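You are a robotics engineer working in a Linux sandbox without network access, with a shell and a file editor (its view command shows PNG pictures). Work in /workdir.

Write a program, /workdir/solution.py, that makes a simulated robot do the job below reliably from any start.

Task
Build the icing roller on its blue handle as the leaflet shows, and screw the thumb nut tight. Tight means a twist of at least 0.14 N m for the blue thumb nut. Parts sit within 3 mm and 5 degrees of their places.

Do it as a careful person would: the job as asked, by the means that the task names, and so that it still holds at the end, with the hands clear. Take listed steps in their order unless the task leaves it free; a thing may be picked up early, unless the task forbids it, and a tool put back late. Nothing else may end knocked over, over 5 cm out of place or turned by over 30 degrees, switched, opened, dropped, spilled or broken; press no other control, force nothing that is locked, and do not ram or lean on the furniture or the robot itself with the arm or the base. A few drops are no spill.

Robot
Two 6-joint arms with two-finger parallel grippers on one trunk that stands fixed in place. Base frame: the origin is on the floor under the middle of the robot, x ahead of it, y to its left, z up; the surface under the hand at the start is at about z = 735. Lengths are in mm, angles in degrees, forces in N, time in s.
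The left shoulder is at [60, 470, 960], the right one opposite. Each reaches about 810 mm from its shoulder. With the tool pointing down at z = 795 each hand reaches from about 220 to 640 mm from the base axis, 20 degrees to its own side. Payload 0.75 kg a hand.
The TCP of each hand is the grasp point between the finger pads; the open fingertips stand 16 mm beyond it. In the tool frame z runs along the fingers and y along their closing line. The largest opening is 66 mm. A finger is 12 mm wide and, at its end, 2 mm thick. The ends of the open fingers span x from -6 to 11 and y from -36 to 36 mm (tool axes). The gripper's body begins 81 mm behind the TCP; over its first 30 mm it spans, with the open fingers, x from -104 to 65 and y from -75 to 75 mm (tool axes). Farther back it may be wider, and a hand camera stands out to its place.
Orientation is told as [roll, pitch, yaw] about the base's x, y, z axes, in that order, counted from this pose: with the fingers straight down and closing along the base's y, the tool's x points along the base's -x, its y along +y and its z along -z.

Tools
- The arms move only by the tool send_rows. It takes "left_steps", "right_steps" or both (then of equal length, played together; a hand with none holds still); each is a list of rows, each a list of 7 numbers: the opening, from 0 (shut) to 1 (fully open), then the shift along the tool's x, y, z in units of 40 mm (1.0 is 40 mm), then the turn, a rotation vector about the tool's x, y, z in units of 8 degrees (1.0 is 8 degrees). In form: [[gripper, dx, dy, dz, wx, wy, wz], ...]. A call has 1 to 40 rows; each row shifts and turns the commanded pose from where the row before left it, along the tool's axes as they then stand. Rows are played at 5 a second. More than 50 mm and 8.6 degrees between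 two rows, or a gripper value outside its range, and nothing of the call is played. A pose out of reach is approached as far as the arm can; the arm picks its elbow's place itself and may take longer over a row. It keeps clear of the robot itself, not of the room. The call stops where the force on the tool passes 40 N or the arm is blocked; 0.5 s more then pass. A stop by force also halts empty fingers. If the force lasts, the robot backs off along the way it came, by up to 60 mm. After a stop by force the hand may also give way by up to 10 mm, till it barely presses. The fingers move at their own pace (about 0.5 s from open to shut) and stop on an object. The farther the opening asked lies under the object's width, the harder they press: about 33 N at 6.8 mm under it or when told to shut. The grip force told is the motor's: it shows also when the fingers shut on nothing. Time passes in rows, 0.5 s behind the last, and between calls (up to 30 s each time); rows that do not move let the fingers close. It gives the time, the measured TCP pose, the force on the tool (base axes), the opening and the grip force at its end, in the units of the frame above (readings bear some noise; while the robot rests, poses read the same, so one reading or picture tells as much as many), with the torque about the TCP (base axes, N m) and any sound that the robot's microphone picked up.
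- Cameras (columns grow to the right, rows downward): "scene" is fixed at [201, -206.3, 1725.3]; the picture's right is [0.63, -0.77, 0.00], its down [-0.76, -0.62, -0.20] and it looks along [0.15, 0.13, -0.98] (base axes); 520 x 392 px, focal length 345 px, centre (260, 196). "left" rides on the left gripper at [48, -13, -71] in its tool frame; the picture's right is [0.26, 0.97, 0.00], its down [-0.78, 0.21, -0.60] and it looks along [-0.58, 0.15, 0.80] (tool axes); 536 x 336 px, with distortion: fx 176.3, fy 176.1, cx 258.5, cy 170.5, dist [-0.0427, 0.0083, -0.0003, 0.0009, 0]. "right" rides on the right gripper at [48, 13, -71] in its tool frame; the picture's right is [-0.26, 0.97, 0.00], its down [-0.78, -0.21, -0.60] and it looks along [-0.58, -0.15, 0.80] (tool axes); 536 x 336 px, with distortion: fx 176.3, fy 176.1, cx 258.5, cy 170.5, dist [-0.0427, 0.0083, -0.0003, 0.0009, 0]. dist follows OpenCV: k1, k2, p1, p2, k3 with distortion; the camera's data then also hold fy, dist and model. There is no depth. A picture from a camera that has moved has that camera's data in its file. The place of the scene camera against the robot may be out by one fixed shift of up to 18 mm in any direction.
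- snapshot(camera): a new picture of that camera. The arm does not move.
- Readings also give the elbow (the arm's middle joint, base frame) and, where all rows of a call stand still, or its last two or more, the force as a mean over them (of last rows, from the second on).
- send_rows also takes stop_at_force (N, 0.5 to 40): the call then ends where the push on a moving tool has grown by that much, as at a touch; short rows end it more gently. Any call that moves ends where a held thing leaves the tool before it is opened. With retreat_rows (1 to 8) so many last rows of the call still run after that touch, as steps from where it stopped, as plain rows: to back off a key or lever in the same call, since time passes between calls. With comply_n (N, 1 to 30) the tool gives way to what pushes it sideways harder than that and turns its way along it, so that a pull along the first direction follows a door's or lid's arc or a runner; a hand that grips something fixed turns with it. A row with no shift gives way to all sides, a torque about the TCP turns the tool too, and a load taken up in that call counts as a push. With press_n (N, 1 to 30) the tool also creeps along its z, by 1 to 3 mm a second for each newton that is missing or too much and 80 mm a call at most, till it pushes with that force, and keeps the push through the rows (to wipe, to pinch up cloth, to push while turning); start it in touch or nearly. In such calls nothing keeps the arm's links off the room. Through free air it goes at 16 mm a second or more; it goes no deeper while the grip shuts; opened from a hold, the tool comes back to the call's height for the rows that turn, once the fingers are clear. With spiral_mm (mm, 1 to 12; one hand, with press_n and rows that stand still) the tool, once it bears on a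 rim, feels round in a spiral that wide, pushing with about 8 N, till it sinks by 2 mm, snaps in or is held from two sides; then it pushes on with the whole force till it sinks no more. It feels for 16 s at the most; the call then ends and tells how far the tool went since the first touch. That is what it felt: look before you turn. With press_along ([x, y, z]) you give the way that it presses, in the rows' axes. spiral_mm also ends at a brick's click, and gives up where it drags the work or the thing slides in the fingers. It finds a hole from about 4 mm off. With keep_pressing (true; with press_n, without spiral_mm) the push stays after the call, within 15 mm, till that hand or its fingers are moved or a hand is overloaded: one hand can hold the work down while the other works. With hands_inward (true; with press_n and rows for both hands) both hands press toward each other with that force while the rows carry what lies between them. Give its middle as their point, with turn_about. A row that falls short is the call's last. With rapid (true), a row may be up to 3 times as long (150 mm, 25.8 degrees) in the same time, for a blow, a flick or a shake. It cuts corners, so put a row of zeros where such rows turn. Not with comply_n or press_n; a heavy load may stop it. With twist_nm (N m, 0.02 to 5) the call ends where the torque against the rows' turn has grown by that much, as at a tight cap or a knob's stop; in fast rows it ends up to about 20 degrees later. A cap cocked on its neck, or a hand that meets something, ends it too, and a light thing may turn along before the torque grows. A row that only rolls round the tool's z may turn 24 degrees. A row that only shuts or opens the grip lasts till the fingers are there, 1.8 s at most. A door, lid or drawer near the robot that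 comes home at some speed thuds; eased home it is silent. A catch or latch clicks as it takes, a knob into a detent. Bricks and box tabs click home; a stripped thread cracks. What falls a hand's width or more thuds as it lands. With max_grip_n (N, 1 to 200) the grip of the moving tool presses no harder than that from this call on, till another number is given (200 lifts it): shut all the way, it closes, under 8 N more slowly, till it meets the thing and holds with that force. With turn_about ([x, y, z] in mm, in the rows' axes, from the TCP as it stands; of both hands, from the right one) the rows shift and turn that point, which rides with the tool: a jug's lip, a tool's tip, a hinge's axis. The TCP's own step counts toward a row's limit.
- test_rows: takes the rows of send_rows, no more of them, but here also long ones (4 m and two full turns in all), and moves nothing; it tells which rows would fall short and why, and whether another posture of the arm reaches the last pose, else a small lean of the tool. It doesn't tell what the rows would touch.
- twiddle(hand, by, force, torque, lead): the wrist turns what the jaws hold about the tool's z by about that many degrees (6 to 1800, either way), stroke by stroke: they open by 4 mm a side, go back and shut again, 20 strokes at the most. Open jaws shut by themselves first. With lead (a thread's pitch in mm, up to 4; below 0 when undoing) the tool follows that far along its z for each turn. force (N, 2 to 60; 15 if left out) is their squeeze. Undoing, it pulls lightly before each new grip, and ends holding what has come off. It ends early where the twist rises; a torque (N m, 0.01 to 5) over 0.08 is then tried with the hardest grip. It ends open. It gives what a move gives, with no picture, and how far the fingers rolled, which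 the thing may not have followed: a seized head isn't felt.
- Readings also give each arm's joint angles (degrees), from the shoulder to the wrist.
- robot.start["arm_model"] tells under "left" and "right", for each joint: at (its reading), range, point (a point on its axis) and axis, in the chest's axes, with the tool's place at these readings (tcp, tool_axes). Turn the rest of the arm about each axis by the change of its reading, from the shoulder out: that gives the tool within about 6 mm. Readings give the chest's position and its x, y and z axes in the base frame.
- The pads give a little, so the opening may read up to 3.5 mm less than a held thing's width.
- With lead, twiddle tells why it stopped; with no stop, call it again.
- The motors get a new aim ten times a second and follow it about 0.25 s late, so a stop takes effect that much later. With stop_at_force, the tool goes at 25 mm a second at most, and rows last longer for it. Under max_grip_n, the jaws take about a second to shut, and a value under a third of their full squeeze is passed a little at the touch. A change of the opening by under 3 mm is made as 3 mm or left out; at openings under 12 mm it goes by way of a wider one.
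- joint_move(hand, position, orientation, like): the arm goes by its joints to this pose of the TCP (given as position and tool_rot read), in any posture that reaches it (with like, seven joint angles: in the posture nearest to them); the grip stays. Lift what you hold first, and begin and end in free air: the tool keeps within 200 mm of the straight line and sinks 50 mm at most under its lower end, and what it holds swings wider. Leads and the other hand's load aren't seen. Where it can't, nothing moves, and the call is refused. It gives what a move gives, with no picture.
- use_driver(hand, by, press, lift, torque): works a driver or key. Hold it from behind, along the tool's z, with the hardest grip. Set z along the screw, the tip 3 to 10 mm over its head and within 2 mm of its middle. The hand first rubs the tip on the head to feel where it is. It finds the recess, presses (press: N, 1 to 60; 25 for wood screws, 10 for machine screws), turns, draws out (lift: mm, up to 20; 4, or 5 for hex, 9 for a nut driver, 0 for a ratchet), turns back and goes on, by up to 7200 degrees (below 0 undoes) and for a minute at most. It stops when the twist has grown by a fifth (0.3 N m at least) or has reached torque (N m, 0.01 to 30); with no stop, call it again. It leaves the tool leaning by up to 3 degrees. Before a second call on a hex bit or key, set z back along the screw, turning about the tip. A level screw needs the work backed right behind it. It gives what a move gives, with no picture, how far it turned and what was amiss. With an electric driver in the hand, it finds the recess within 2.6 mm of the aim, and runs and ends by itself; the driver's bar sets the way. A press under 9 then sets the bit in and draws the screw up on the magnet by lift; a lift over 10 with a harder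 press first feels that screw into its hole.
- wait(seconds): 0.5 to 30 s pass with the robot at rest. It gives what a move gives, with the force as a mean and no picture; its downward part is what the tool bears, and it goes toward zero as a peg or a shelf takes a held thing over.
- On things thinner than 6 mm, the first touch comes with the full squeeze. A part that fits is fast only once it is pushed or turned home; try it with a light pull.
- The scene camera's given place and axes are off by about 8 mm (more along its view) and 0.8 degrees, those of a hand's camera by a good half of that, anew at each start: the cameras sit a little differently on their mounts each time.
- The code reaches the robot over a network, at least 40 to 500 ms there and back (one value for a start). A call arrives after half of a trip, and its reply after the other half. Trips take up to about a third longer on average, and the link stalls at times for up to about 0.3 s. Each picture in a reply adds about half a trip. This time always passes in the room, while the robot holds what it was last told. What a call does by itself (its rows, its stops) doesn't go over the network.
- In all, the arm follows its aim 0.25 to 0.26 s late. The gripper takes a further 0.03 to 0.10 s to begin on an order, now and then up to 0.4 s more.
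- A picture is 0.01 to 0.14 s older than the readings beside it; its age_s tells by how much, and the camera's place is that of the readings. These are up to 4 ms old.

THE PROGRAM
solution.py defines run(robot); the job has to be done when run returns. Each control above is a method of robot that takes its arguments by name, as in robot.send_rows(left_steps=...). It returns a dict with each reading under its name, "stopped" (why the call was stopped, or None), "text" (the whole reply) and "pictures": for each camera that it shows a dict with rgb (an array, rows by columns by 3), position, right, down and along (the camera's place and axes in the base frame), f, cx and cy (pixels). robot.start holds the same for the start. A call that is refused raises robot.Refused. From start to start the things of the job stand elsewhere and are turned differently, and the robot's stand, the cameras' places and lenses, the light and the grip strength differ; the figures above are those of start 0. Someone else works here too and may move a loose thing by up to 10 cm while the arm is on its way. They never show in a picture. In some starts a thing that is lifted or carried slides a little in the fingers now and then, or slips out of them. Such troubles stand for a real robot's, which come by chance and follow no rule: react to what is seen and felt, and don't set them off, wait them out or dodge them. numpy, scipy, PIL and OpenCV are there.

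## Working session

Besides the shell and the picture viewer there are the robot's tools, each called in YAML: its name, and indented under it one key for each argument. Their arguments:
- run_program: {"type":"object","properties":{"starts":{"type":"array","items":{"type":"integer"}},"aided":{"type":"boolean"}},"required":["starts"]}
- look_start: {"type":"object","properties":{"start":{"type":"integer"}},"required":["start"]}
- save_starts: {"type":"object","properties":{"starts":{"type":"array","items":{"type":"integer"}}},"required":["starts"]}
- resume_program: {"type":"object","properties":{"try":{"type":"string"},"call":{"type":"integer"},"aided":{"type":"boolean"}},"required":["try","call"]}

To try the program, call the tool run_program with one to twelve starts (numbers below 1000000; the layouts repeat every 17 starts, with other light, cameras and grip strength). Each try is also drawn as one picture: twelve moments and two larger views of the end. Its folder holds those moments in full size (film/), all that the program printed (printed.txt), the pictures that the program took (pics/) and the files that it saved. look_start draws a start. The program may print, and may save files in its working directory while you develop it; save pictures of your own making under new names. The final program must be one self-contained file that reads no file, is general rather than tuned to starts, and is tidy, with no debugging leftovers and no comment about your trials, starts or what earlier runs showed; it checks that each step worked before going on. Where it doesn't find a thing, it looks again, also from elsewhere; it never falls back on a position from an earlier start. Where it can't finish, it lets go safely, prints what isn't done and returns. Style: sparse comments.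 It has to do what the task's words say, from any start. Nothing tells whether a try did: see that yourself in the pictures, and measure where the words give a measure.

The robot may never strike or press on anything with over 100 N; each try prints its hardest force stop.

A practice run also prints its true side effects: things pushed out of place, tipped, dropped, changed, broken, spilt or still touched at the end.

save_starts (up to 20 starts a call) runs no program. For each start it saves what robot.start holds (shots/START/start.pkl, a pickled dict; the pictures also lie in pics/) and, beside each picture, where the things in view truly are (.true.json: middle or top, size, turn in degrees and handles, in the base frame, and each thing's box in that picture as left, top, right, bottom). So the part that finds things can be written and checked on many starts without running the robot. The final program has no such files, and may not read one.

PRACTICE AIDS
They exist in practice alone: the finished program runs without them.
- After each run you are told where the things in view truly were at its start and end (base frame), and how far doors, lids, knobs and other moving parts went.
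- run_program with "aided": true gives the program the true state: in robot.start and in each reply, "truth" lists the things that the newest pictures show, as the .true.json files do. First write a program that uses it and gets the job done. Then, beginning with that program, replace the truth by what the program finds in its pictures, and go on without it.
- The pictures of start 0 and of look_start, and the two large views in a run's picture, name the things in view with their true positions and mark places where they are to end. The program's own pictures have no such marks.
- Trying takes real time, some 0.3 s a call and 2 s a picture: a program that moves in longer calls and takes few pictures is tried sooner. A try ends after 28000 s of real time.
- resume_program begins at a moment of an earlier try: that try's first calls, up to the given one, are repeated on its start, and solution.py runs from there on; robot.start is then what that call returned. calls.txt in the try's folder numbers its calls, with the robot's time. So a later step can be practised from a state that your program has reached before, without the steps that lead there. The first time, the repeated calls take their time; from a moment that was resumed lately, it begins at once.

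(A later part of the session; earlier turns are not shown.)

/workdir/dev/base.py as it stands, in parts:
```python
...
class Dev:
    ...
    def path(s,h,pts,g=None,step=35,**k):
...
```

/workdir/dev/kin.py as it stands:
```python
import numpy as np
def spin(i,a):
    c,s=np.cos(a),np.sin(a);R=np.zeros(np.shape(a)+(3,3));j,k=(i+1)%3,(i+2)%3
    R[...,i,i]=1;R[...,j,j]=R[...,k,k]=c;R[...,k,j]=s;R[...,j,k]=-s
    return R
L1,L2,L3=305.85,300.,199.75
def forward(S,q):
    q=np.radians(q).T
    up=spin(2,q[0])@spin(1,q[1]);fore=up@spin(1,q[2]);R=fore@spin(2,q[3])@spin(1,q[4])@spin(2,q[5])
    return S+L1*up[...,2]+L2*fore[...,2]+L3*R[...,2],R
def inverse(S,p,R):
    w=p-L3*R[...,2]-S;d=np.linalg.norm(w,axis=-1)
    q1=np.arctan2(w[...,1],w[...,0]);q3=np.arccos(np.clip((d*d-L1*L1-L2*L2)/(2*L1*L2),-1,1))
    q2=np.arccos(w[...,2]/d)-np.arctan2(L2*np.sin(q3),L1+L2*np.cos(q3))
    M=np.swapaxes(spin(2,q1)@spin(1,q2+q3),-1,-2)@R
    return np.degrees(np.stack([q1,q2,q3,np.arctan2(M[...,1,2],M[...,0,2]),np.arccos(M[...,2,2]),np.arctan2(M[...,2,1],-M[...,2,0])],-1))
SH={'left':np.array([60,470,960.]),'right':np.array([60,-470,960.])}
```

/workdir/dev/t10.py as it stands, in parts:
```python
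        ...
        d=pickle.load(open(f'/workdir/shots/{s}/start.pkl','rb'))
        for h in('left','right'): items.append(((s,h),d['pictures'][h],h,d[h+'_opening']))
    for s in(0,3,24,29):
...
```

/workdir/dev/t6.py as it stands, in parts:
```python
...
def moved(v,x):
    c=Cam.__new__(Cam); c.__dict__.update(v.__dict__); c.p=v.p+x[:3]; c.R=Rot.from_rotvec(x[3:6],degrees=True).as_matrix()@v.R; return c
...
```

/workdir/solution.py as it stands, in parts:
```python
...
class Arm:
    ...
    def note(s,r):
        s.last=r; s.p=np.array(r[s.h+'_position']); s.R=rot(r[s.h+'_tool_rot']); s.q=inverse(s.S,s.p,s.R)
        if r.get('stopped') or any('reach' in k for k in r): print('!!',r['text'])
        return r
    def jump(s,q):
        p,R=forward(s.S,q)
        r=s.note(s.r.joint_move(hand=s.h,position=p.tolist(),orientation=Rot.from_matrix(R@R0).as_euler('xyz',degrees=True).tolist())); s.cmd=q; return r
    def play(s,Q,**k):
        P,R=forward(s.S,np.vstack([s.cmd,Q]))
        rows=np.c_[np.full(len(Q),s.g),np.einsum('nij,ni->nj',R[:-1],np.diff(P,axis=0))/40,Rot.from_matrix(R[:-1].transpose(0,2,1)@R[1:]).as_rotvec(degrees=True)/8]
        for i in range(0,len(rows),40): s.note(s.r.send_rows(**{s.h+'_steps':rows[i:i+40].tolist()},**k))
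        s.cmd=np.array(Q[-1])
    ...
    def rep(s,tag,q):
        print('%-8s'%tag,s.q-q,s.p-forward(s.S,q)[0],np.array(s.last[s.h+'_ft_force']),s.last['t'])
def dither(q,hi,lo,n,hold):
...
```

```bash
cd /workdir; grep stopped runs/007_start0/printed.txt | cut -c1-220; cd dev; cat > t15.py <<'E'
from lib import *
from kin import *
for s in (0,3):
  L=pickle.load(open(f'/workdir/runs/008_start{s}/log.pkl','rb'))
  D=[]
  for P,k,c,q,r in L:
    j=np.array(r['right_joint angles'])[[0,1,3,4,5,6]]+[0,11.2,-11.2,0,0,0]
    D.append(np.r_[q-j,np.array(r['right_position'])-forward(SH['right'],j)[0]])
    if s==3 and P[0]==450: print('%5.2f'%k,j-c,q-j)
  D=np.array(D);print(D[:27].mean(0),D[:27].std(0));print(D[27:].mean(0),D[27:].std(0))
E
python t15.py
```

```text
stopped in row 7 (right hand): the force on the tool passed its limit at 47 N (the readings are from after the stop); the commanded pose is now the measured one
stopped in row 4 (right hand): the force on the tool passed its limit at 40 N (the readings are from after the stop); the commanded pose is now the measured one
stopped in row 10 (right hand): the force on the tool changed by as much as was asked; the commanded pose now lies on the row's line, as far along as the tool got
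[-0.01  0.01 -0.02  0.01 -0.03  0.03  0.19 -0.01  0.01] [0.04 0.04 0.05 0.05 0.04 0.05 0.19 0.23 0.23]
[ 0.    0.01  0.   -0.04 -0.03  0.07  0.14  0.02 -0.07] [0.03 0.04 0.05 0.04 0.05 0.04 0.26 0.26 0.29]
-3.00 [-0.1   2.19 -0.63  0.35  0.73 -0.35] [-0.06  0.03 -0.01  0.05 -0.02  0.06]
-2.50 [-0.15  1.64  0.05  0.07  0.26 -0.38] [-0.07 -0.01 -0.04  0.05 -0.03  0.05]
-2.00 [-0.1   1.09  0.42 -0.2  -0.02 -0.3 ] [-0.02 -0.   -0.08  0.05  0.    0.01]
-1.50 [ 0.05  0.54  0.6  -0.28  0.21  0.07] [-0.05 -0.07  0.03  0.06 -0.08  0.1 ]
-1.00 [-0.1  -0.01  0.77  0.05 -0.07 -0.25] [ 0.01  0.03 -0.01 -0.01  0.01 -0.02]
-0.50 [-0.25  0.04  0.85  0.08 -0.14 -0.28] [ 0.03  0.03 -0.05  0.04 -0.03 -0.01]
 0.00 [-0.1  -0.31  1.12 -0.2  -0.42 -0.3 ] [-0.    0.04 -0.01 -0.01 -0.09  0.07]
 0.25 [-0.17  0.02  1.01  0.06 -0.35 -0.26] [ 0.01  0.02  0.01 -0.02 -0.02  0.06]
 0.50 [-0.15 -0.06  1.1  -0.08 -0.49 -0.23] [-0.   -0.06  0.06 -0.02 -0.09  0.04]
 0.75 [-0.12 -0.13  1.09 -0.21 -0.53 -0.39] [-0.    0.02 -0.08  0.02  0.01  0.03]
 1.00 [-0.2  -0.01  0.97 -0.05 -0.27 -0.25] [ 0.05  0.07 -0.07  0.04 -0.05  0.09]
 1.25 [-0.08 -0.18  0.96 -0.19 -0.4  -0.21] [-0.    0.06  0.    0.04 -0.01  0.03]
 1.50 [-0.05  0.14  0.85 -0.03 -0.24 -0.28] [-0.02 -0.02 -0.04  0.05  0.    0.02]
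 1.50 [-0.05  0.14  0.75 -0.03 -0.24 -0.28] [-0.02  0.02 -0.03  0.05  0.06  0.02]
 1.50 [-0.05  0.14  0.75 -0.03 -0.24 -0.28] [-0.03 -0.   -0.02  0.1  -0.01 -0.01]
 1.25 [ 0.03  0.42  0.46  0.11 -0.   -0.21] [-0.03  0.05 -0.01  0.05  0.01  0.01]
 1.00 [ 0.    0.69  0.27  0.25  0.13 -0.05] [-0.    0.06  0.02  0.1  -0.11  0.02]
 0.50 [ 0.15  1.24 -0.1   0.32  0.11 -0.13] [ 0.01  0.05 -0.02 -0.03 -0.04  0.04]
 0.00 [ 0.2   1.79 -0.18  0.2   0.18  0.1 ] [-0.06  0.07 -0.03  0.02  0.    0.08]
-0.25 [ 0.28  2.07 -0.16  0.04  0.22  0.36] [ 0.03 -0.03 -0.01 -0.01 -0.08  0.07]
-0.50 [ 0.25  2.34 -0.35  0.18  0.26  0.52] [-0.03  0.01  0.02  0.08  0.   -0.02]
-0.75 [ 0.22  2.02  0.06  0.11 -0.    0.19] [-0.05  0.01 -0.02  0.06 -0.01  0.04]
-1.00 [ 0.2   2.19 -0.03  0.25  0.13  0.25] [ 0.02  0.02 -0.01 -0.03 -0.09  0.14]
-1.25 [ 0.17  2.07 -0.21  0.19  0.27  0.11] [ 0.05 -0.03  0.05 -0.04 -0.16  0.13]
-1.50 [ 0.15  2.24 -0.3   0.23  0.31  0.07] [ 0.06  0.04 -0.05  0.05 -0.03  0.15]
-1.50 [ 0.15  2.24 -0.3   0.23  0.31  0.07] [ 0.05  0.02 -0.04  0.05 -0.02  0.13]
-1.50 [ 0.15  2.14 -0.3   0.23  0.31  0.07] [ 0.03  0.08  0.01  0.05 -0.03  0.12]
[-0.    0.02 -0.02  0.03 -0.03  0.05  0.19  0.08 -0.05] [0.04 0.04 0.03 0.04 0.05 0.05 0.17 0.23 0.25]
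[ 0.    0.01 -0.   -0.02 -0.04  0.07  0.13  0.07 -0.08] [0.03 0.04 0.05 0.04 0.05 0.05 0.22 0.23 0.26]
```

```bash
cd /workdir
cat > src.py <<'E'
"""Builds the icing roller on its handle and screws the thumb nut tight."""
import cv2
import numpy as np
from scipy.optimize import least_squares
from scipy.spatial.transform import Rotation
from scipy.special import expit

TABLE = 735.
UP = np.array([0., 0., 1.])
DOWN = np.diag([-1., 1., -1.])
LEAFLET = ['white', 'pink', 'black', 'teal', 'black', 'purple', 'white', 'blue']
# Radius of the top face, radius of the side, height, radius of the bore. Rose is pink or purple.
SHAPE = {'white': (25., 25., 16., 5.5), 'black': (12.6, 12.6, 16., 5.8), 'teal': (20.05, 20.1, 16., 5.5),
         'pink': (20.4, 20.6, 16., 5.7), 'purple': (19.8, 20.2, 16., 5.6), 'rose': (20.1, 20.4, 16., 5.6),
         'orange': (20.8, 20.8, 16., 5.2), 'blue': (14.85, 14.85, 17., 4.45)}
BLOCK_TOP, COLLAR_TOP, ROD_TOP = TABLE + 50, TABLE + 84, TABLE + 209

UPPER_ARM, FOREARM, HAND = 305.85, 300., 199.75
JOINT_LOW = np.array([-170., -85., 14., -165., 12., -165.])
JOINT_HIGH = np.array([170., 79., 160., 165., 121., 165.])
FRICTION = np.array([.18, 1.15, .6, .22, .25, .25])
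# Outline of a finger as the hand's camera sees it, y counted from the pad.
FINGER = np.array([[14.34, 13.88, -12.], [8.53, .32, 17.85], [-1.52, -.09, 16.79], [-16.44, 4.01, -25.]])
# Spread of an arm's errors: joint zeros, shoulder place, shoulder tilt, camera place, camera turn.
ARM_SPREAD = np.r_[1, 1, 1, 3, 3, 3, 3, 3, 3, .3, .3, 4, 4, 4, .35, .35, .35]
SCENE_SPREAD = np.r_[10, 10, 12, .8, .8, .8]

norm = np.linalg.norm


def unit(v):
    return v / norm(v, axis=-1, keepdims=True)


def turn(degrees):
    return Rotation.from_rotvec(degrees, degrees=True).as_matrix()


def spin(axis, degrees):
    angle = np.radians(degrees)
    R = np.zeros(np.shape(angle) + (3, 3))
    j, k = (axis + 1) % 3, (axis + 2) % 3
    R[..., axis, axis] = 1
    R[..., j, j] = R[..., k, k] = np.cos(angle)
    R[..., k, j], R[..., j, k] = np.sin(angle), -np.sin(angle)
    return R


def frame(axis):
    x = unit(np.cross([0., 1., 0.], axis))
    return np.c_[x, np.cross(axis, x), axis]


def circle(radius, n=32):
    angle = np.linspace(0, 2 * np.pi, n, endpoint=False)
    return radius * np.c_[np.cos(angle), np.sin(angle), np.zeros(n)]


def grow(mask, by):
    shape = cv2.getStructuringElement(cv2.MORPH_ELLIPSE, (2 * abs(by) + 1,) * 2)
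    return (cv2.dilate if by > 0 else cv2.erode)(mask.astype(np.uint8), shape) > 0


def forward(q):
    """Elbow, wrist, TCP and tool axes, counted from the shoulder."""
    q = np.moveaxis(q, -1, 0)
    upper = spin(2, q[0]) @ spin(1, q[1])
    fore = upper @ spin(1, q[2])
    R = fore @ spin(2, q[3]) @ spin(1, q[4]) @ spin(2, q[5])
    elbow = UPPER_ARM * upper[..., 2]
    wrist = elbow + FOREARM * fore[..., 2]
    return elbow, wrist, wrist + HAND * R[..., 2], R


def inverse(p, R):
    wrist = p - HAND * R[..., 2]
    far = norm(wrist, axis=-1)
    elbow = np.arccos(np.clip((far ** 2 - UPPER_ARM ** 2 - FOREARM ** 2) / (2 * UPPER_ARM * FOREARM), -1, 1))
    lift = np.arccos(wrist[..., 2] / far) - np.arctan2(FOREARM * np.sin(elbow), UPPER_ARM + FOREARM * np.cos(elbow))
    q = np.degrees([np.arctan2(wrist[..., 1], wrist[..., 0]), lift, elbow])
    M = np.swapaxes(spin(2, q[0]) @ spin(1, q[1] + q[2]), -1, -2) @ R
    rest = [np.arctan2(M[..., 1, 2], M[..., 0, 2]), np.arccos(np.clip(M[..., 2, 2], -1, 1)),
            np.arctan2(M[..., 2, 1], -M[..., 2, 0])]
    return np.stack([*q, *np.degrees(rest)], -1)


class View:
    """A picture, its camera's place, and its colours measured against the table's wood."""

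    def __init__(self, picture, source, reading):
        self.source, self.reading = source, reading
        self.focal = np.array([picture['f'], picture.get('fy', picture['f'])])
        self.centre = np.array([picture['cx'], picture['cy']])
        self.lens = np.array(picture.get('dist', [0.] * 5), float)
        rgb = np.asarray(picture['rgb'], np.float32)
        self.size = np.array(rgb.shape[1::-1])
        self.light = 255 * (rgb / 255) ** 2.2
        self.classify(rgb)
        self.locate()

    def locate(self):
        self.p, self.R = self.source.camera(self.reading, self.source.error)

    def classify(self, rgb):
        log = np.log(cv2.GaussianBlur(rgb, (0, 0), .7) + 4)
        red, blue, level = log[..., 0] - log[..., 1], log[..., 2] - log[..., 1], log[..., 1]
        wood = (red > .02) & (red < .36) & (blue < -.15) & (blue > -.5) & (red - blue > .3) & (level > 4.3)
        if wood.sum() < 500:
            wood[:] = True
        wood = np.hypot(red - np.median(red[wood]), blue - np.median(blue[wood])) < .09
        wood &= level > np.percentile(level[wood], 75) - .7 if wood.any() else True
        planes = np.dstack([red, blue, level, np.ones_like(red)])
        small = cv2.resize(planes * wood[..., None], None, fx=.25, fy=.25, interpolation=cv2.INTER_AREA)
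        local = cv2.GaussianBlur(small, (0, 0), 4) + .03 * cv2.GaussianBlur(small, (0, 0), 16)
        local += 1e-4 * small.mean((0, 1)) + 1e-12
        red, blue, level = np.moveaxis(planes[..., :3] - cv2.resize(local[..., :3] / local[..., 3:], red.shape[::-1]), 2, 0)
        chroma, hue = np.hypot(red, blue), np.degrees(np.arctan2(blue, red)) % 360
        self.bluish = blue - red
        self.wood = (chroma < .13) & (level > -.6)
        self.walnut = (level < -.55) & (red > -.02) & (blue < .08)
        self.dark = (level < -1) & (np.hypot(red + .13, blue - .24) < .2)
        self.masks = {
            'white': (chroma > .15) & (chroma < .47) & (hue > 100) & (hue < 145) & (level > -.25),
            'black': (level < -.5) & (chroma < .5) & (red < .05) & (blue > .05),
            'rose': (chroma > .27 + .13 * (hue > 85)) & (hue > 28) & (hue < 105) & (level > -1.7),
            'blue': (chroma > .47) & (hue > 115) & (hue < 152) & (level > -1.5),
            'teal': (chroma > .5) & (hue >= 152) & (hue < 185) & (level > -1.5),
            'orange': (chroma > .28) & (hue > 285) & (hue < 335) & (level > -.9)}

    def project(self, points):
        local = (points - self.p) @ self.R
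        x, y = np.moveaxis(local[..., :2] / np.maximum(local[..., 2:], 1e-3), -1, 0)
        r = x * x + y * y
        k1, k2, p1, p2, k3 = self.lens
        gain = 1 + r * (k1 + r * (k2 + r * k3))
        bent = np.stack([x * gain + 2 * p1 * x * y + p2 * (r + 2 * x * x),
                         y * gain + 2 * p2 * x * y + p1 * (r + 2 * y * y)], -1)
        return np.clip(bent * self.focal + self.centre, -3000, 3000)

    def rays(self, pixels):
        flat = ((pixels - self.centre) / self.focal).reshape(-1, 1, 2)
        flat = cv2.undistortPointsIter(flat, np.eye(3), self.lens, None, None, (3, 30, 1e-9)).reshape(pixels.shape)
        return np.concatenate([flat, np.ones_like(flat[..., :1])], -1) @ self.R.T

    def sample(self, image, pixels):
        flat = pixels.astype(np.float32).reshape(-1, pixels.shape[-2], 2)
        return cv2.remap(image.astype(np.float32), flat, None, cv2.INTER_LINEAR).reshape(pixels.shape[:-1])

    def shows(self, mask, points):
        return self.sample(mask, self.project(points))

    def meet(self, point, z):
        return self.p + (point - self.p) * (z - self.p[2]) / (point[2] - self.p[2])

    def outline(self, top, shape, axis=UP):
        rim = top + circle(shape[1]) @ frame(axis).T
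        return cv2.convexHull(self.project(np.vstack([rim, rim - shape[2] * axis])).astype(np.float32))[:, 0]

    def fill(self, polygon):
        mask = np.zeros(self.wood.shape, np.uint8)
        return cv2.fillConvexPoly(mask, np.round(polygon).astype(np.int32), 1) > 0


def ring_layers(rays, eye, top, axis, shape, blur):
    """How much each pixel shows of a ring's faces and its background, with terms for their shading."""
    face_radius, side_radius, height, bore = shape
    axes = frame(axis)
    eye, rays = (eye - top) @ axes, rays @ axes
    slope = rays[..., :2] / np.minimum(rays[..., 2:], -1e-3)
    upper, drop = eye[:2] - slope * eye[2], -slope * height
    nearest = upper + drop * np.clip(-(upper * drop).sum(-1) / ((drop * drop).sum(-1) + 1e-9), 0, 1)[..., None]

    def within(offset, *radii):
        r = np.hypot(offset[..., 0], offset[..., 1]) + 1e-6
        sharp = 1.7 / blur / (np.hypot(*np.gradient(r)) + 1e-6)
        return [r] + [expit((radius - r) * sharp) for radius in radii]

    _, face, hole = within(upper, face_radius, bore)
    r, body = within(nearest, side_radius)
    through = within(upper + drop, bore)[1] * hole
    body = np.maximum(body, face)
    back, side, face = 1 - body, body - face, face - hole
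    u, v = np.moveaxis(np.clip(upper / face_radius, -3, 3), -1, 0)
    return np.stack([face, side, hole - through, through, back, face * u, face * v, side * nearest[..., 0] / r,
                     side * nearest[..., 1] / r, back * u, back * v,
                     back * np.exp(-np.maximum(r - side_radius, 0) / 5)], -1).reshape(-1, 12)


def fit_layers(layers, pixels, usable, prior):
    """Fits the parameters of a drawing to the pixels; the colours of its layers are free."""
    x, weight = np.zeros(len(prior)), usable * 1.
    for step in range(14):
        drawn = layers(x)
        weighted = drawn * weight[:, None]
        spread = np.linalg.solve(weighted.T @ drawn + .01 * np.eye(drawn.shape[1]), weighted.T)
        colours = spread @ pixels
        miss = pixels - drawn @ colours
        square = (miss * miss).sum(1)
        noise = max(np.median(square[usable]), 12)
        weight = usable / (1 + square / (noise * (9 if step > 2 else 40)))
        root = np.sqrt(weight / noise)[:, None]
        slopes = [(layers(x + .05 * e) - drawn) @ colours / .05 for e in np.eye(len(x))]
        J = np.array([((s - drawn @ (spread @ s)) * root).ravel() for s in slopes])
        change = np.linalg.solve(J @ J.T + np.diag(prior), J @ (miss * root).ravel() - prior * x)
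        x += change / max(1, abs(change).max() / 1.5)
        if step > 3 and abs(change).max() < .02:
            break
    return x, colours, np.sqrt(square[usable].mean())


class Sight:
    """A point found in a view; the errors are in pixels and as a share of the range."""

    def __init__(self, view, kind, point, across, along):
        self.view, self.kind, self.thing = view, kind, None
        self.local = (point - view.p) @ view.R
        self.across = np.hypot(across / view.focal[0], .25 / norm(self.local))
        self.along = along

    @property
    def point(self):
        return self.view.p + self.view.R @ self.local


def fit_ring(view, kind, top, axis=UP):
    shape = SHAPE[kind]
    outline = view.outline(top, shape, axis)
    size = np.sqrt(cv2.contourArea(outline) / np.pi)
    if not 2.5 < size < 110:
        return None
    pad, stride = int(4 + size * .2), 1 + int(size / 28)
    low = np.maximum(outline.min(0) - pad, 0).astype(int)
    high = np.minimum(outline.max(0) + pad + 1, view.size).astype(int)
    if (high - low).min() < 6 * stride:
        return None
    window = np.s_[low[1]:high[1]:stride, low[0]:high[0]:stride]
    rays = view.rays(np.dstack(np.mgrid[window][::-1]))
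    inside = view.fill(outline)
    around = grow(inside, pad) & ~grow(inside, 3)
    foreign = ~view.wood & around
    if kind != 'black':
        foreign |= view.dark & ~grow(inside, -int(size * .55))
    usable = (grow(inside, pad) & ~grow(foreign, 1))[window].ravel()
    if usable.sum() < 40 or not around.any():
        return None
    far = norm(top - view.p)
    steps = frame((top - view.p) / far) * [far / view.focal[0], far / view.focal[0], far / size]

    def layers(x):
        return ring_layers(rays, view.p, top + steps @ x[:3], axis, shape, np.exp(x[3] / 2) / stride)

    x, colours, miss = fit_layers(layers, view.light[window].reshape(-1, 3), usable, np.array([.02, .02, .1, 1]))
    sight = Sight(view, kind, top + steps @ x[:3], .3, (.05 if kind == 'black' else .012) + .15 / size)
    sight.miss = miss / (norm(colours[0] - colours[4]) + 1)
    sight.seen = usable @ layers(x)[:, :4].sum(1) * (stride + stride * x[2] / size) ** 2 / (np.pi * size ** 2)
    sight.on_wood = view.wood[around].mean()
    sight.bluish = np.median(view.shows(view.bluish, sight.point + circle(.6 * shape[0]) @ frame(axis).T))
    return sight


def find_rings(view, slack):
    sights = []
    for kind, mask in view.masks.items():
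        shape = SHAPE[kind]
        level = TABLE + shape[2]
        mask = cv2.morphologyEx(mask.astype(np.uint8), cv2.MORPH_OPEN, np.ones((3, 3), np.uint8))
        for contour in cv2.findContours(mask, cv2.RETR_EXTERNAL, cv2.CHAIN_APPROX_NONE)[0]:
            moments = cv2.moments(cv2.convexHull(contour))
            if len(contour) < 12 or moments['m00'] < 12:
                continue
            ray = unit(view.rays(np.array([moments['m10'], moments['m01']]) / moments['m00']))
            if ray[2] > -.4:
                continue
            rise = UP * (2 if kind == 'white' else 8)
            middle = view.meet(view.p + ray, level - rise[2])
            if not (100 < middle[0] < 800 and abs(middle[1]) < 750):
                continue
            share = (moments['m00'] + len(contour) / 2) / cv2.contourArea(view.outline(middle + rise, shape))
            if not .45 < share < 1.9:
                continue
            sight = fit_ring(view, kind, view.p + (middle - view.p) / np.sqrt(share if share > .9 else 1) + rise)
            sight = sight and fit_ring(view, kind, sight.point)
            if sight and sight.miss < .33 and sight.seen > .6 and sight.on_wood > .3:
                if abs(np.log((view.p[2] - sight.point[2]) / (view.p[2] - level))) < slack + 2 * sight.along:
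                    sights.append(sight)
    return sights


def find_fingers(view, arm):
    """How far the hand's camera sits from its drawn place, by the outlines of the fingers."""
    points, along = [], []
    for side in (1, -1):
        corners = (FINGER + [0, arm.opening / 2, 0]) * [1, side, 1]
        for a, b, n, end in zip(corners, corners[1:], (10, 4, 10), (.08, .25, .08)):
            points.append(np.linspace(a + end * (b - a), b - end * (b - a), n))
            along.append(np.tile((b - a) * side, (n, 1)))
    points, along = np.vstack(points), np.vstack(along)

    def pixels(shift, tool=points):
        return view.project(view.p + (tool - shift - arm.eye) @ arm.eye_axes @ view.R.T)

    base = pixels(0)
    normal = unit((pixels(0, points + .01 * along) - base)[:, ::-1] * [1, -1])
    normal *= -np.sign(normal[12, 0] * (base[12, 0] - base[36, 0]))
    grey = view.light.mean(2)
    smooth = np.log(cv2.GaussianBlur(grey, (0, 0), 1) + 2.5)
    shifts = np.mgrid[-14:15:1.5, -14:15:1.5, -14:15:2].reshape(3, -1).T
    tried = pixels(shifts[:, None])
    step = view.sample(smooth, tried + 3 * normal) - view.sample(smooth, tried - 3 * normal)
    shift = shifts[np.minimum(step, 1.5).mean(1).argmax()]
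    for width in (5, 3.5, 3):
        start = pixels(shift)
        profile = view.sample(grey, start[:, None] + np.linspace(-width, width, 25)[:, None] * normal[:, None])
        finger, beyond = profile[:, :3].mean(1, keepdims=True), profile[:, -3:].mean(1, keepdims=True)
        edge = width - width / 12 * (np.clip((profile - finger) / (beyond - finger + 1e-6), 0, 1).sum(1) - .5)
        clear = (beyond > 3 * finger)[:, 0]
        if clear.sum() < 36:
            return None
        fit = least_squares(lambda s: (((pixels(s) - start) * normal).sum(1) - edge)[clear], shift,
                            loss='soft_l1', f_scale=.3)
        shift = fit.x
    return shift if fit.fun.std() < .6 else None


class Failed(Exception):
    pass


class SceneCamera:
    spread = SCENE_SPREAD

    def __init__(self):
        self.error, self.known = np.zeros(6), 0

    @staticmethod
    def reading(picture):
        axes = Rotation.from_matrix(np.c_[picture['right'], picture['down'], picture['along']])
        return np.r_[picture['position'], axes.as_rotvec(degrees=True)]

    @staticmethod
    def camera(reading, error):
        return reading[..., :3] + error[:3], turn(error[3:]) @ turn(reading[..., 3:])

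    def misfit(self, error):
        return error / self.spread


class Arm:
    """One arm. Joint vectors are as the motors read them; poses are the true ones."""
    spread = ARM_SPREAD

    def __init__(self, robot, name):
        side = 1 if name == 'left' else -1
        self.robot, self.name, self.side = robot, name, side
        self.shoulder = np.array([60., 470. * side, 960.])
        self.eye = np.array([48., -12.75 * side, -70.7])
        right, along = unit(np.array([[.256 * side, .9667, 0.], [-.5769, .1528 * side, .8024]]))
        self.eye_axes = np.c_[right, np.cross(along, right), along]
        self.error, self.known, self.finger_shifts = np.zeros(len(self.spread)), 0, []
        self.lag = np.zeros((3, 6))
        self.grip = 1.
        self.note(robot.start)
        self.aim, self.aim_known = self.q - self.sag(self.q), False

    def note(self, reply):
        rpy = reply[self.name + '_tool_rot']
        axes = Rotation.from_euler('xyz', rpy, degrees=True).as_matrix() @ DOWN
        self.q = inverse(np.array(reply[self.name + '_position']) - self.shoulder, axes)
        self.opening = reply[self.name + '_opening']
        self.force = np.array(reply[self.name + '_ft_force'])
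        self.reply = reply

    def chain(self, q, error):
        tilt = turn(np.r_[error[9:11], 0])
        *points, R = forward(q + error[:6])
        return [self.shoulder + error[6:9] + p @ tilt.T for p in points] + [tilt @ R]

    def pose(self, q=None):
        return self.chain(self.q if q is None else q, self.error)[2:]

    def joints(self, p, R):
        tilt = turn(np.r_[self.error[9:11], 0])
        return inverse((p - self.shoulder - self.error[6:9]) @ tilt, tilt.T @ R) - self.error[:6]

    def camera(self, q, error):
        p, R = self.chain(q, error)[2:]
        return p + R @ (self.eye + error[11:14]), R @ turn(error[14:]) @ self.eye_axes

    def misfit(self, error):
        if not self.finger_shifts:
            return error / self.spread
        tip = np.array([4., 0., 8.]) - self.eye
        seen = tip - np.median(self.finger_shifts, axis=0)
        return np.r_[error / self.spread, ((tip - error[11:14]) @ turn(error[14:]) - seen) / .4]

    @staticmethod
    def sag(q):
        droop = np.zeros(np.shape(q))
        droop[..., 1] = .0032 * norm(forward(q)[2][..., :2], axis=-1)
        droop[..., 2] = .25
        return droop

    def call(self, tool, **arguments):
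        reply = getattr(self.robot, tool)(**arguments)
        self.note(reply)
        if reply.get('stopped') or 'out of reach' in reply.get('text', ''):
            self.aim, self.aim_known = self.q.copy(), False
            return False
        return True

    def play(self, aims, **options):
        """Sends the commanded pose through these joint vectors; tells whether all rows ran."""
        aims = np.vstack([self.aim, aims])
        while True:
            p, R = forward(aims)[2:]
            shift = np.einsum('nij,ni->nj', R[:-1], np.diff(p, axis=0))
            twist = Rotation.from_matrix(R[:-1].transpose(0, 2, 1) @ R[1:]).as_rotvec(degrees=True)
            long = np.flatnonzero((norm(shift, axis=1) > 48) | (norm(twist, axis=1) > 8.4))
            if not len(long):
                break
            aims = np.insert(aims, long + 1, (aims[long] + aims[long + 1]) / 2, axis=0)
        rows = np.c_[np.full(len(shift), self.grip), shift / 40, twist / 8].tolist()
        for i in range(0, len(rows), 40):
            if not self.call('send_rows', **{self.name + '_steps': rows[i:i + 40]}, **options):
                return False
        self.aim = aims[-1]
        return True

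    def follow(self, path, learn=True, **options):
        """Leads each joint by its friction along the path, then takes the lead off so that it rests."""
        heading, last, aims = np.zeros(6, int), self.q.copy(), []
        for q, droop in zip(path, self.sag(path)):
            moving = abs(q - last) > .06
            heading = np.where(moving, np.sign(q - last), heading).astype(int)
            last = np.where(moving, q, last)
            aims.append(q - droop + FRICTION * heading - self.lag[heading, range(6)])
        rest = path[-1] - droop - (self.lag[1] + self.lag[-1]) / 2
        done = self.play(np.vstack([aims, aims[-1], rest]), **options)
        if done and learn:
            self.lag[heading, range(6)] += .5 * np.clip(self.q - path[-1], -1, 1) * (heading != 0)
            self.lag[0] = (self.lag[1] + self.lag[-1]) / 2
        return done

    def sweep(self, *goals):
        """Rows for a path that is straight in the joints from goal to goal."""
        parts = []
        for a, b in zip((self.q,) + goals, goals):
            p, R = forward(np.linspace(a, b, 9))[2:]
            angle = Rotation.from_matrix(R[:-1].transpose(0, 2, 1) @ R[1:]).magnitude().max()
            rows = 8 * max(norm(np.diff(p, axis=0), axis=1).max() / 32, np.degrees(angle) / 7.5)
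            parts.append(np.linspace(a, b, int(rows) + 2)[1:])
        return np.vstack(parts)

    def line(self, p, R, step):
        start, axes = self.pose()
        share = np.linspace(0, 1, int(norm(p - start) / step) + 2)[1:, None]
        swing = Rotation.from_matrix(R @ axes.T).as_rotvec(degrees=True)
        return self.joints(start + share * (p - start), turn(np.minimum(3 * share, 1) * swing) @ axes)

    def settle(self, p, R, within, tries=5):
        for _ in range(tries):
            miss = self.pose()[0] - p
            if np.hypot(norm(miss[:2]), miss[2] / 1.5) < within or not self.follow(self.joints(p, R)[None]):
                break
        return norm((self.pose()[0] - p)[:2])

    def renew_aim(self):
        """Sets the commanded pose outright; only in free air."""
        if not self.aim_known:
            aim = np.clip(self.q - self.sag(self.q), JOINT_LOW, JOINT_HIGH)
            p, R = forward(aim)[2:]
            rpy = Rotation.from_matrix(R @ DOWN).as_euler('xyz', degrees=True)
            if self.call('joint_move', hand=self.name, position=(p + self.shoulder).tolist(), orientation=rpy.tolist(),
                         like=list(self.reply[self.name + '_joint angles'])):
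                self.aim, self.aim_known = aim, True

    def set_opening(self, width):
        self.grip = float(np.clip(width / 66, 0, 1))
        self.play(self.aim[None])


class Thing:
    def __init__(self, kind, top):
        self.kind, self.top, self.gone, self.sights = kind, top, False, []


class World:
    """Where the parts lie and how arms and cameras are out of true, fitted together to all sights."""

    def __init__(self, sources):
        self.sources, self.things, self.views = sources, [], []

    def parts(self, kind=None):
        return [t for t in self.things if not t.gone and t.kind in SHAPE and kind in (None, t.kind)]

    def add(self, view):
        settled = view.source.known >= 3
        sights = find_rings(view, .06 if settled else .16)
        self.views.append(view)
        if not settled and self.match(view, sights, 4., 11.) >= 2:
            self.adjust(30, 10, 4)
            for thing in self.things:
                thing.sights = [s for s in thing.sights if s.view is not view]
            sights = find_rings(view, .07)
        matched = self.match(view, sights, 2., 0.)
        if settled or matched >= 3 or not self.things:
            for sight in sights:
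                if sight.thing is None:
                    sight.thing = Thing(sight.kind, view.meet(sight.point, TABLE + SHAPE[sight.kind][2]))
                    sight.thing.sights.append(sight)
                    self.things.append(sight.thing)
        view.source.known += matched >= 3
        self.adjust(6, 3)
        if view.source.known:
            self.prune(view)
        return sights

    def match(self, view, sights, tolerance, largest_turn):
        """Pairs sights with known parts, after the turn of the camera that pairs the most."""
        pairs = [(s, t) for s in sights for t in self.parts(s.kind)]
        if not pairs:
            return 0
        seen = unit(np.array([s.point for s, _ in pairs]) - view.p)
        offsets = np.array([t.top for _, t in pairs]) - view.p
        known = unit(offsets)
        limit = np.maximum(np.radians(tolerance), 6 / norm(offsets, axis=1))
        turns = [np.zeros(3)] + [w for w in np.degrees(np.cross(seen, known)) if norm(w) < largest_turn]
        misses = [norm(seen @ turn(w).T - known, axis=1) / limit for w in turns]
        best = max(misses, key=lambda m: np.maximum(1 - m * m, 0).sum())
        taken = []
        for i in np.argsort(best):
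            sight, thing = pairs[i]
            if best[i] < 1 and sight.thing is None and thing not in taken:
                sight.thing = thing
                thing.sights.append(sight)
                taken.append(thing)
        return len(taken)

    def prune(self, view):
        for thing in self.parts():
            face = thing.top + circle(.6 * SHAPE[thing.kind][0], 12)
            if all(s.view is not view for s in thing.sights) and view.shows(view.wood, face).min() > .5:
                thing.gone = True
        parts = self.parts()
        for i, old in enumerate(parts):
            for new in parts[i + 1:]:
                if new.kind == old.kind and norm(new.top - old.top) < 22:
                    old.gone = True

    def adjust(self, *scales):
        things = [t for t in self.things if t.sights]
        sights = [s for t in things for s in t.sights]
        if not sights:
            return
        owner = np.array([i for i, t in enumerate(things) for _ in t.sights])
        tops = np.array([t.top for t in things])
        free = np.array([[300, 300, 1e-3 if t.kind in SHAPE else 2] for t in things])
        level = np.array([t.level if t.kind not in SHAPE else t.top[2] for t in things])
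        local = np.array([s.local for s in sights])
        across, along = np.array([[s.across, s.along] for s in sights]).T
        groups = [np.flatnonzero([s.view.source is source for s in sights]) for source in self.sources]
        readings = np.array([s.view.reading for s in sights])
        ends = np.cumsum([len(source.error) for source in self.sources])

        def misses(x):
            *errors, moved = np.split(x, ends)
            points = tops + moved.reshape(-1, 3) * free
            expected = np.zeros_like(local)
            for source, error, group in zip(self.sources, errors, groups):
                if len(group):
                    p, R = source.camera(readings[group], error)
                    expected[group] = np.einsum('ni,nij->nj', points[owner[group]] - p, R)
            miss = np.c_[(unit(expected) - unit(local)) / across[:, None],
                         np.log(norm(expected, axis=1) / norm(local, axis=1)) / along]
            priors = [source.misfit(error) for source, error in zip(self.sources, errors)]
            drift = (points - np.c_[tops[:, :2], level]) / free
            return np.concatenate([miss.ravel(), *priors, drift.ravel()])

        x = np.concatenate([source.error for source in self.sources] + [np.zeros(tops.size)])
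        for scale in scales + scales[-1:]:
            now = misses(x)
            size = norm(now[:4 * len(sights)].reshape(-1, 4), axis=1)
            weight = np.ones(len(now))
            weight[:4 * len(sights)] = np.repeat(1 / (1 + (size / scale) ** 2), 4)
            J = np.array([misses(x + 1e-4 * e) - now for e in np.eye(len(x))]) / 1e-4
            x = x - np.linalg.solve((J * weight) @ J.T, (J * weight) @ now)
        *errors, moved = np.split(x, ends)
        for source, error in zip(self.sources, errors):
            source.error = error
        for thing, top in zip(things, tops + moved.reshape(-1, 3) * free):
            thing.top = top
        for sight, miss in zip(sights, size):
            sight.residual = miss
        for view in self.views:
            view.locate()

    def find_handle(self):
        """The place where the views agree on a white collar over a dark block."""
        grid = np.mgrid[220:700:4., -500:500:4., 0:1].reshape(3, -1).T
        score = np.zeros(len(grid))
        for view in self.views:
            if view.source.known:
                collar = view.shows(view.masks['white'], grid[:, None] + circle(10, 6) + COLLAR_TOP * UP)
                block = view.shows(view.walnut, grid[:, None] + circle(26, 8) + BLOCK_TOP * UP)
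                score += collar.mean(1) * block.mean(1)
        return grid[score.argmax()], score
E
cat > dev/t16.py <<'E'
import sys,pickle,time,numpy as np
sys.path.insert(0,'/workdir')
from src import *
np.set_printoptions(precision=2,suppress=True,linewidth=170)
NAME={'white guide ring':'white','pink pearl ring':'rose','black spacer':'black','teal zigzag ring':'teal','purple wave ring':'rose','blue thumb nut':'blue','orange ribbed ring':'orange'}
LAY=pickle.load(open('/workdir/dev/layouts.pkl','rb'))
for s in map(int,sys.argv[1:]):
    log=pickle.load(open(f'/workdir/runs/006_start{s}/log.pkl','rb'))
    class R: start=log[0][1]
    arms={h:Arm(R,h) for h in('left','right')}; sc=SceneCamera(); w=World([*arms.values(),sc])
    pic=R.start['pictures']['scene']; w.add(View(pic,sc,sc.reading(pic))); print(s,'scene',len(w.things))
    cnt={'left':0,'right':0}
    for e in log:
        if e[0]!='snap' or e[1]=='scene': continue
        a=arms[e[1]]; a.note(e[3]); cnt[a.name]+=1
        if cnt[a.name]<4 or cnt[a.name]>12: continue
        t=time.time(); v=View(e[2]['pictures'][e[1]],a,a.q); d=find_fingers(v,a)
        if d is not None: a.finger_shifts.append(d)
        S=w.add(v); print(a.name,len(S),len(w.parts()),len(w.things),np.array([getattr(x,'residual',-1) for x in S]),d,'%.1fs'%(time.time()-t))
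    for a in arms.values(): print(a.name,a.error)
    for t in w.things:
        T=min((np.array(c)-t.top[:2] for (n,c) in LAY[s%17] if NAME.get(n)==t.kind),key=norm)
        print(t.kind,t.top,t.gone,len(t.sights),T,'%.2f'%np.median([x.bluish for x in t.sights]))
    t=time.time();H,sc=w.find_handle();print('handle',H,sc.max(),np.sort(sc)[::-1][[10,50,100,200]],time.time()-t)
E
cd dev; export OMP_NUM_THREADS=1; python t16.py 0 & python t16.py 3 > /tmp/o3; wait; cat /tmp/o3
```

```text
0 scene 9
right 8 11 11 [3.07 0.49 2.54 0.69 0.48 0.3  1.08 0.45] [ 1.44 -4.67 -2.18] 1.8s
right 2 11 11 [0.27 0.18] [ 1.51 -4.6  -2.4 ] 1.5s
right 7 11 11 [1.17 0.09 1.93 0.93 0.58 0.76 0.41] [ 1.53 -4.62 -2.48] 1.1s
right 6 11 11 [1.36 2.59 0.32 1.02 0.67 0.25] [ 1.5  -4.61 -2.39] 2.7s
right 4 11 11 [0.43 1.13 0.63 0.93] [ 1.49 -4.59 -2.4 ] 1.3s
right 5 11 11 [0.35 0.34 0.26 1.65 0.35] [ 1.46 -4.57 -2.26] 0.7s
right 4 11 11 [0.62 0.51 0.59 0.15] [ 1.48 -4.61 -2.33] 0.5s
right 4 11 11 [0.49 5.29 1.15 1.12] [ 1.51 -4.58 -2.39] 0.5s
right 7 12 12 [1.51 1.92 3.38 1.43 0.8  0.17 0.22] [ 1.46 -4.62 -2.27] 0.9s
left 4 11 12 [1.28 0.88 0.42 3.28] [1.03 5.3  5.89] 2.0s
left 5 11 12 [0.2  0.74 1.   0.8  1.31] [1.05 5.26 5.92] 2.2s
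left 4 11 12 [0.41 1.51 1.37 3.89] [1.01 5.28 5.85] 1.5s
left 7 12 13 [1.68 2.47 0.83 0.57 0.91 0.52 0.47] [1.01 5.27 5.52] 0.9s
left 8 12 13 [0.5  0.61 0.94 1.24 0.44 0.61 0.96 5.29] [1.03 5.28 5.87] 1.0s
left 5 12 13 [1.47 0.72 0.86 0.47 0.5 ] None 0.7s
left 7 12 13 [0.12 0.24 2.52 4.32 0.61 0.99 0.4 ] None 0.6s
left 6 12 13 [0.17 0.35 2.75 1.34 0.67 0.54] [1.03 5.29 5.98] 0.9s
left 2 12 13 [1.39 4.18] [1.04 5.29 5.92] 0.4s
left [ 0.52 -0.03 -0.18 -1.75  0.22 -1.27  0.27 -1.09  1.78 -0.03  0.16  0.85  6.    5.62  0.14 -0.06 -0.09]
right [ 0.96  0.39  0.05 -3.42 -0.33 -2.65 -0.17  1.66  2.24 -0.21 -0.15  1.76 -4.36 -2.22  0.12 -0.18 -0.01]
white [561.28 -79.48 751.  ] False 7 [0.72 2.48] 0.44
white [467.85  38.8  751.  ] False 10 [0.15 2.2 ] 0.41
black [ 339.88 -384.62  751.  ] False 13 [0.12 1.62] 0.43
black [570.52 119.61 751.  ] False 6 [-0.52  2.39] 0.25
rose [ 332.03 -243.89  751.  ] False 14 [-0.03  1.89] 0.21
rose [376.18   5.89 751.  ] False 11 [-0.18  2.11] 0.65
blue [ 347.1  -128.88  752.  ] False 14 [-0.1   1.88] 1.23
teal [ 438.9  -304.88  751.  ] False 13 [0.1  1.88] 1.33
teal [350.42 271.93 751.  ] False 5 [  88.58 -574.93] 0.95
white [794.41 281.63 751.  ] False 1 [-326.41 -240.63] 0.38
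orange [ 519.4  -271.68  751.  ] False 8 [0.6  1.68] -0.50
white [469.25 -72.96 751.  ] True 1 [92.75 -4.04] 0.35
white [ 496.23 -214.04  751.  ] False 1 [ 65.77 137.04] 0.38
handle [ 444. -156.    0.] 3.2635894417762756 [2.39 1.32 0.71 0.44] 0.8145020008087158
3 scene 7
right 6 8 8 [0.34 0.05 0.75 0.29 0.52 0.42] [-4.51 -1.27 -3.53] 1.8s
right 8 9 9 [0.95 0.45 2.66 1.51 1.43 1.46 0.52 0.78] [-4.51 -1.28 -3.76] 1.2s
right 6 9 9 [0.58 0.88 1.24 0.74 0.47 0.79] [-4.5  -1.28 -3.5 ] 1.2s
right 7 10 10 [1.53 0.33 0.46 0.88 0.73 0.99 0.43] [-4.5  -1.28 -3.52] 0.5s
right 8 10 10 [0.29 0.76 2.46 0.5  0.91 0.18 0.25 0.31] [-4.52 -1.28 -3.5 ] 0.7s
right 6 10 10 [0.26 0.48 0.95 0.63 0.49 0.32] [-4.51 -1.3  -3.6 ] 0.7s
right 2 10 10 [0.41 0.63] [-4.51 -1.27 -3.58] 0.5s
right 8 10 11 [0.5  2.37 0.54 2.95 0.93 0.39 2.24 0.49] [-4.45 -1.21 -3.85] 1.2s
right 8 11 13 [0.4  3.17 0.92 1.69 1.06 0.6  0.51 0.9 ] None 0.9s
left 6 11 13 [0.5  0.38 1.07 0.41 0.63 2.47] [ 3.87  0.33 -4.13] 1.8s
left 3 11 13 [-1.    0.63  0.92] [ 3.91  0.27 -4.25] 1.9s
left 5 11 13 [0.4  3.36 0.58 0.63 1.1 ] [ 3.9   0.29 -4.19] 1.3s
left 7 11 13 [0.43 0.39 3.95 1.53 0.84 0.4  0.39] [ 3.88  0.35 -4.05] 1.2s
left 1 11 13 [1.26] [ 3.92  0.31 -4.27] 0.5s
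left 8 11 13 [0.68 0.63 0.31 1.64 0.81 0.68 0.51 1.13] None 0.8s
left 7 11 13 [0.78 0.69 0.32 0.54 0.69 0.48 0.69] [ 3.89  0.31 -4.17] 1.2s
left 4 11 13 [1.02 0.3  0.93 5.3 ] [ 3.91  0.3  -4.19] 1.0s
left 6 11 13 [0.88 0.63 0.35 0.94 0.42 0.19] [ 3.89  0.31 -4.24] 0.8s
left [ 0.62  0.25  0.42 -0.89  0.3  -0.43  1.26  0.8   3.    0.18 -0.45  3.54 -0.49 -4.68 -0.51  0.4  -0.01]
right [-0.03 -0.24  0.02  0.99 -0.52  0.9  -0.9  -0.71 -0.6   0.17 -0.08 -3.89 -0.67 -3.08  0.47 -0.47  0.01]
white [297.22 -78.   751.  ] False 14 [-0.22 -1.  ] 0.43
white [ 404.57 -337.01  751.  ] False 9 [-1.57 -0.99] 0.43
black [260.22  53.98 751.  ] False 9 [-0.22 -0.98] 0.34
rose [595.03 -60.35 751.  ] False 10 [-1.03 -2.65] 0.17
blue [383.89 -36.86 752.  ] False 18 [ 0.11 -1.14] 1.23
teal [ 552.92 -200.77  751.  ] False 13 [-0.92 -2.23] 1.34
orange [ 521.18 -267.94  751.  ] False 11 [-1.18 -2.06] -0.75
rose [445.57  17.9  751.  ] False 16 [ 0.43 -1.9 ] 0.69
black [530.54 -53.67 751.  ] False 8 [-0.54 -2.33] 0.38
white [490.8  -72.78 751.  ] True 1 [-193.8    -6.22] 0.28
teal [350.21 276.2  751.  ] False 1 [ 201.79 -479.2 ] 0.84
black [ 472.26 -118.31  751.  ] True 1 [57.74 62.31] 0.45
black [ 473.91 -127.33  751.  ] False 1 [56.09 71.33] 0.49
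handle [ 440. -144.    0.] 4.8299539014697075 [3.71 2.25 1.7  1.29] 0.927861213684082
```

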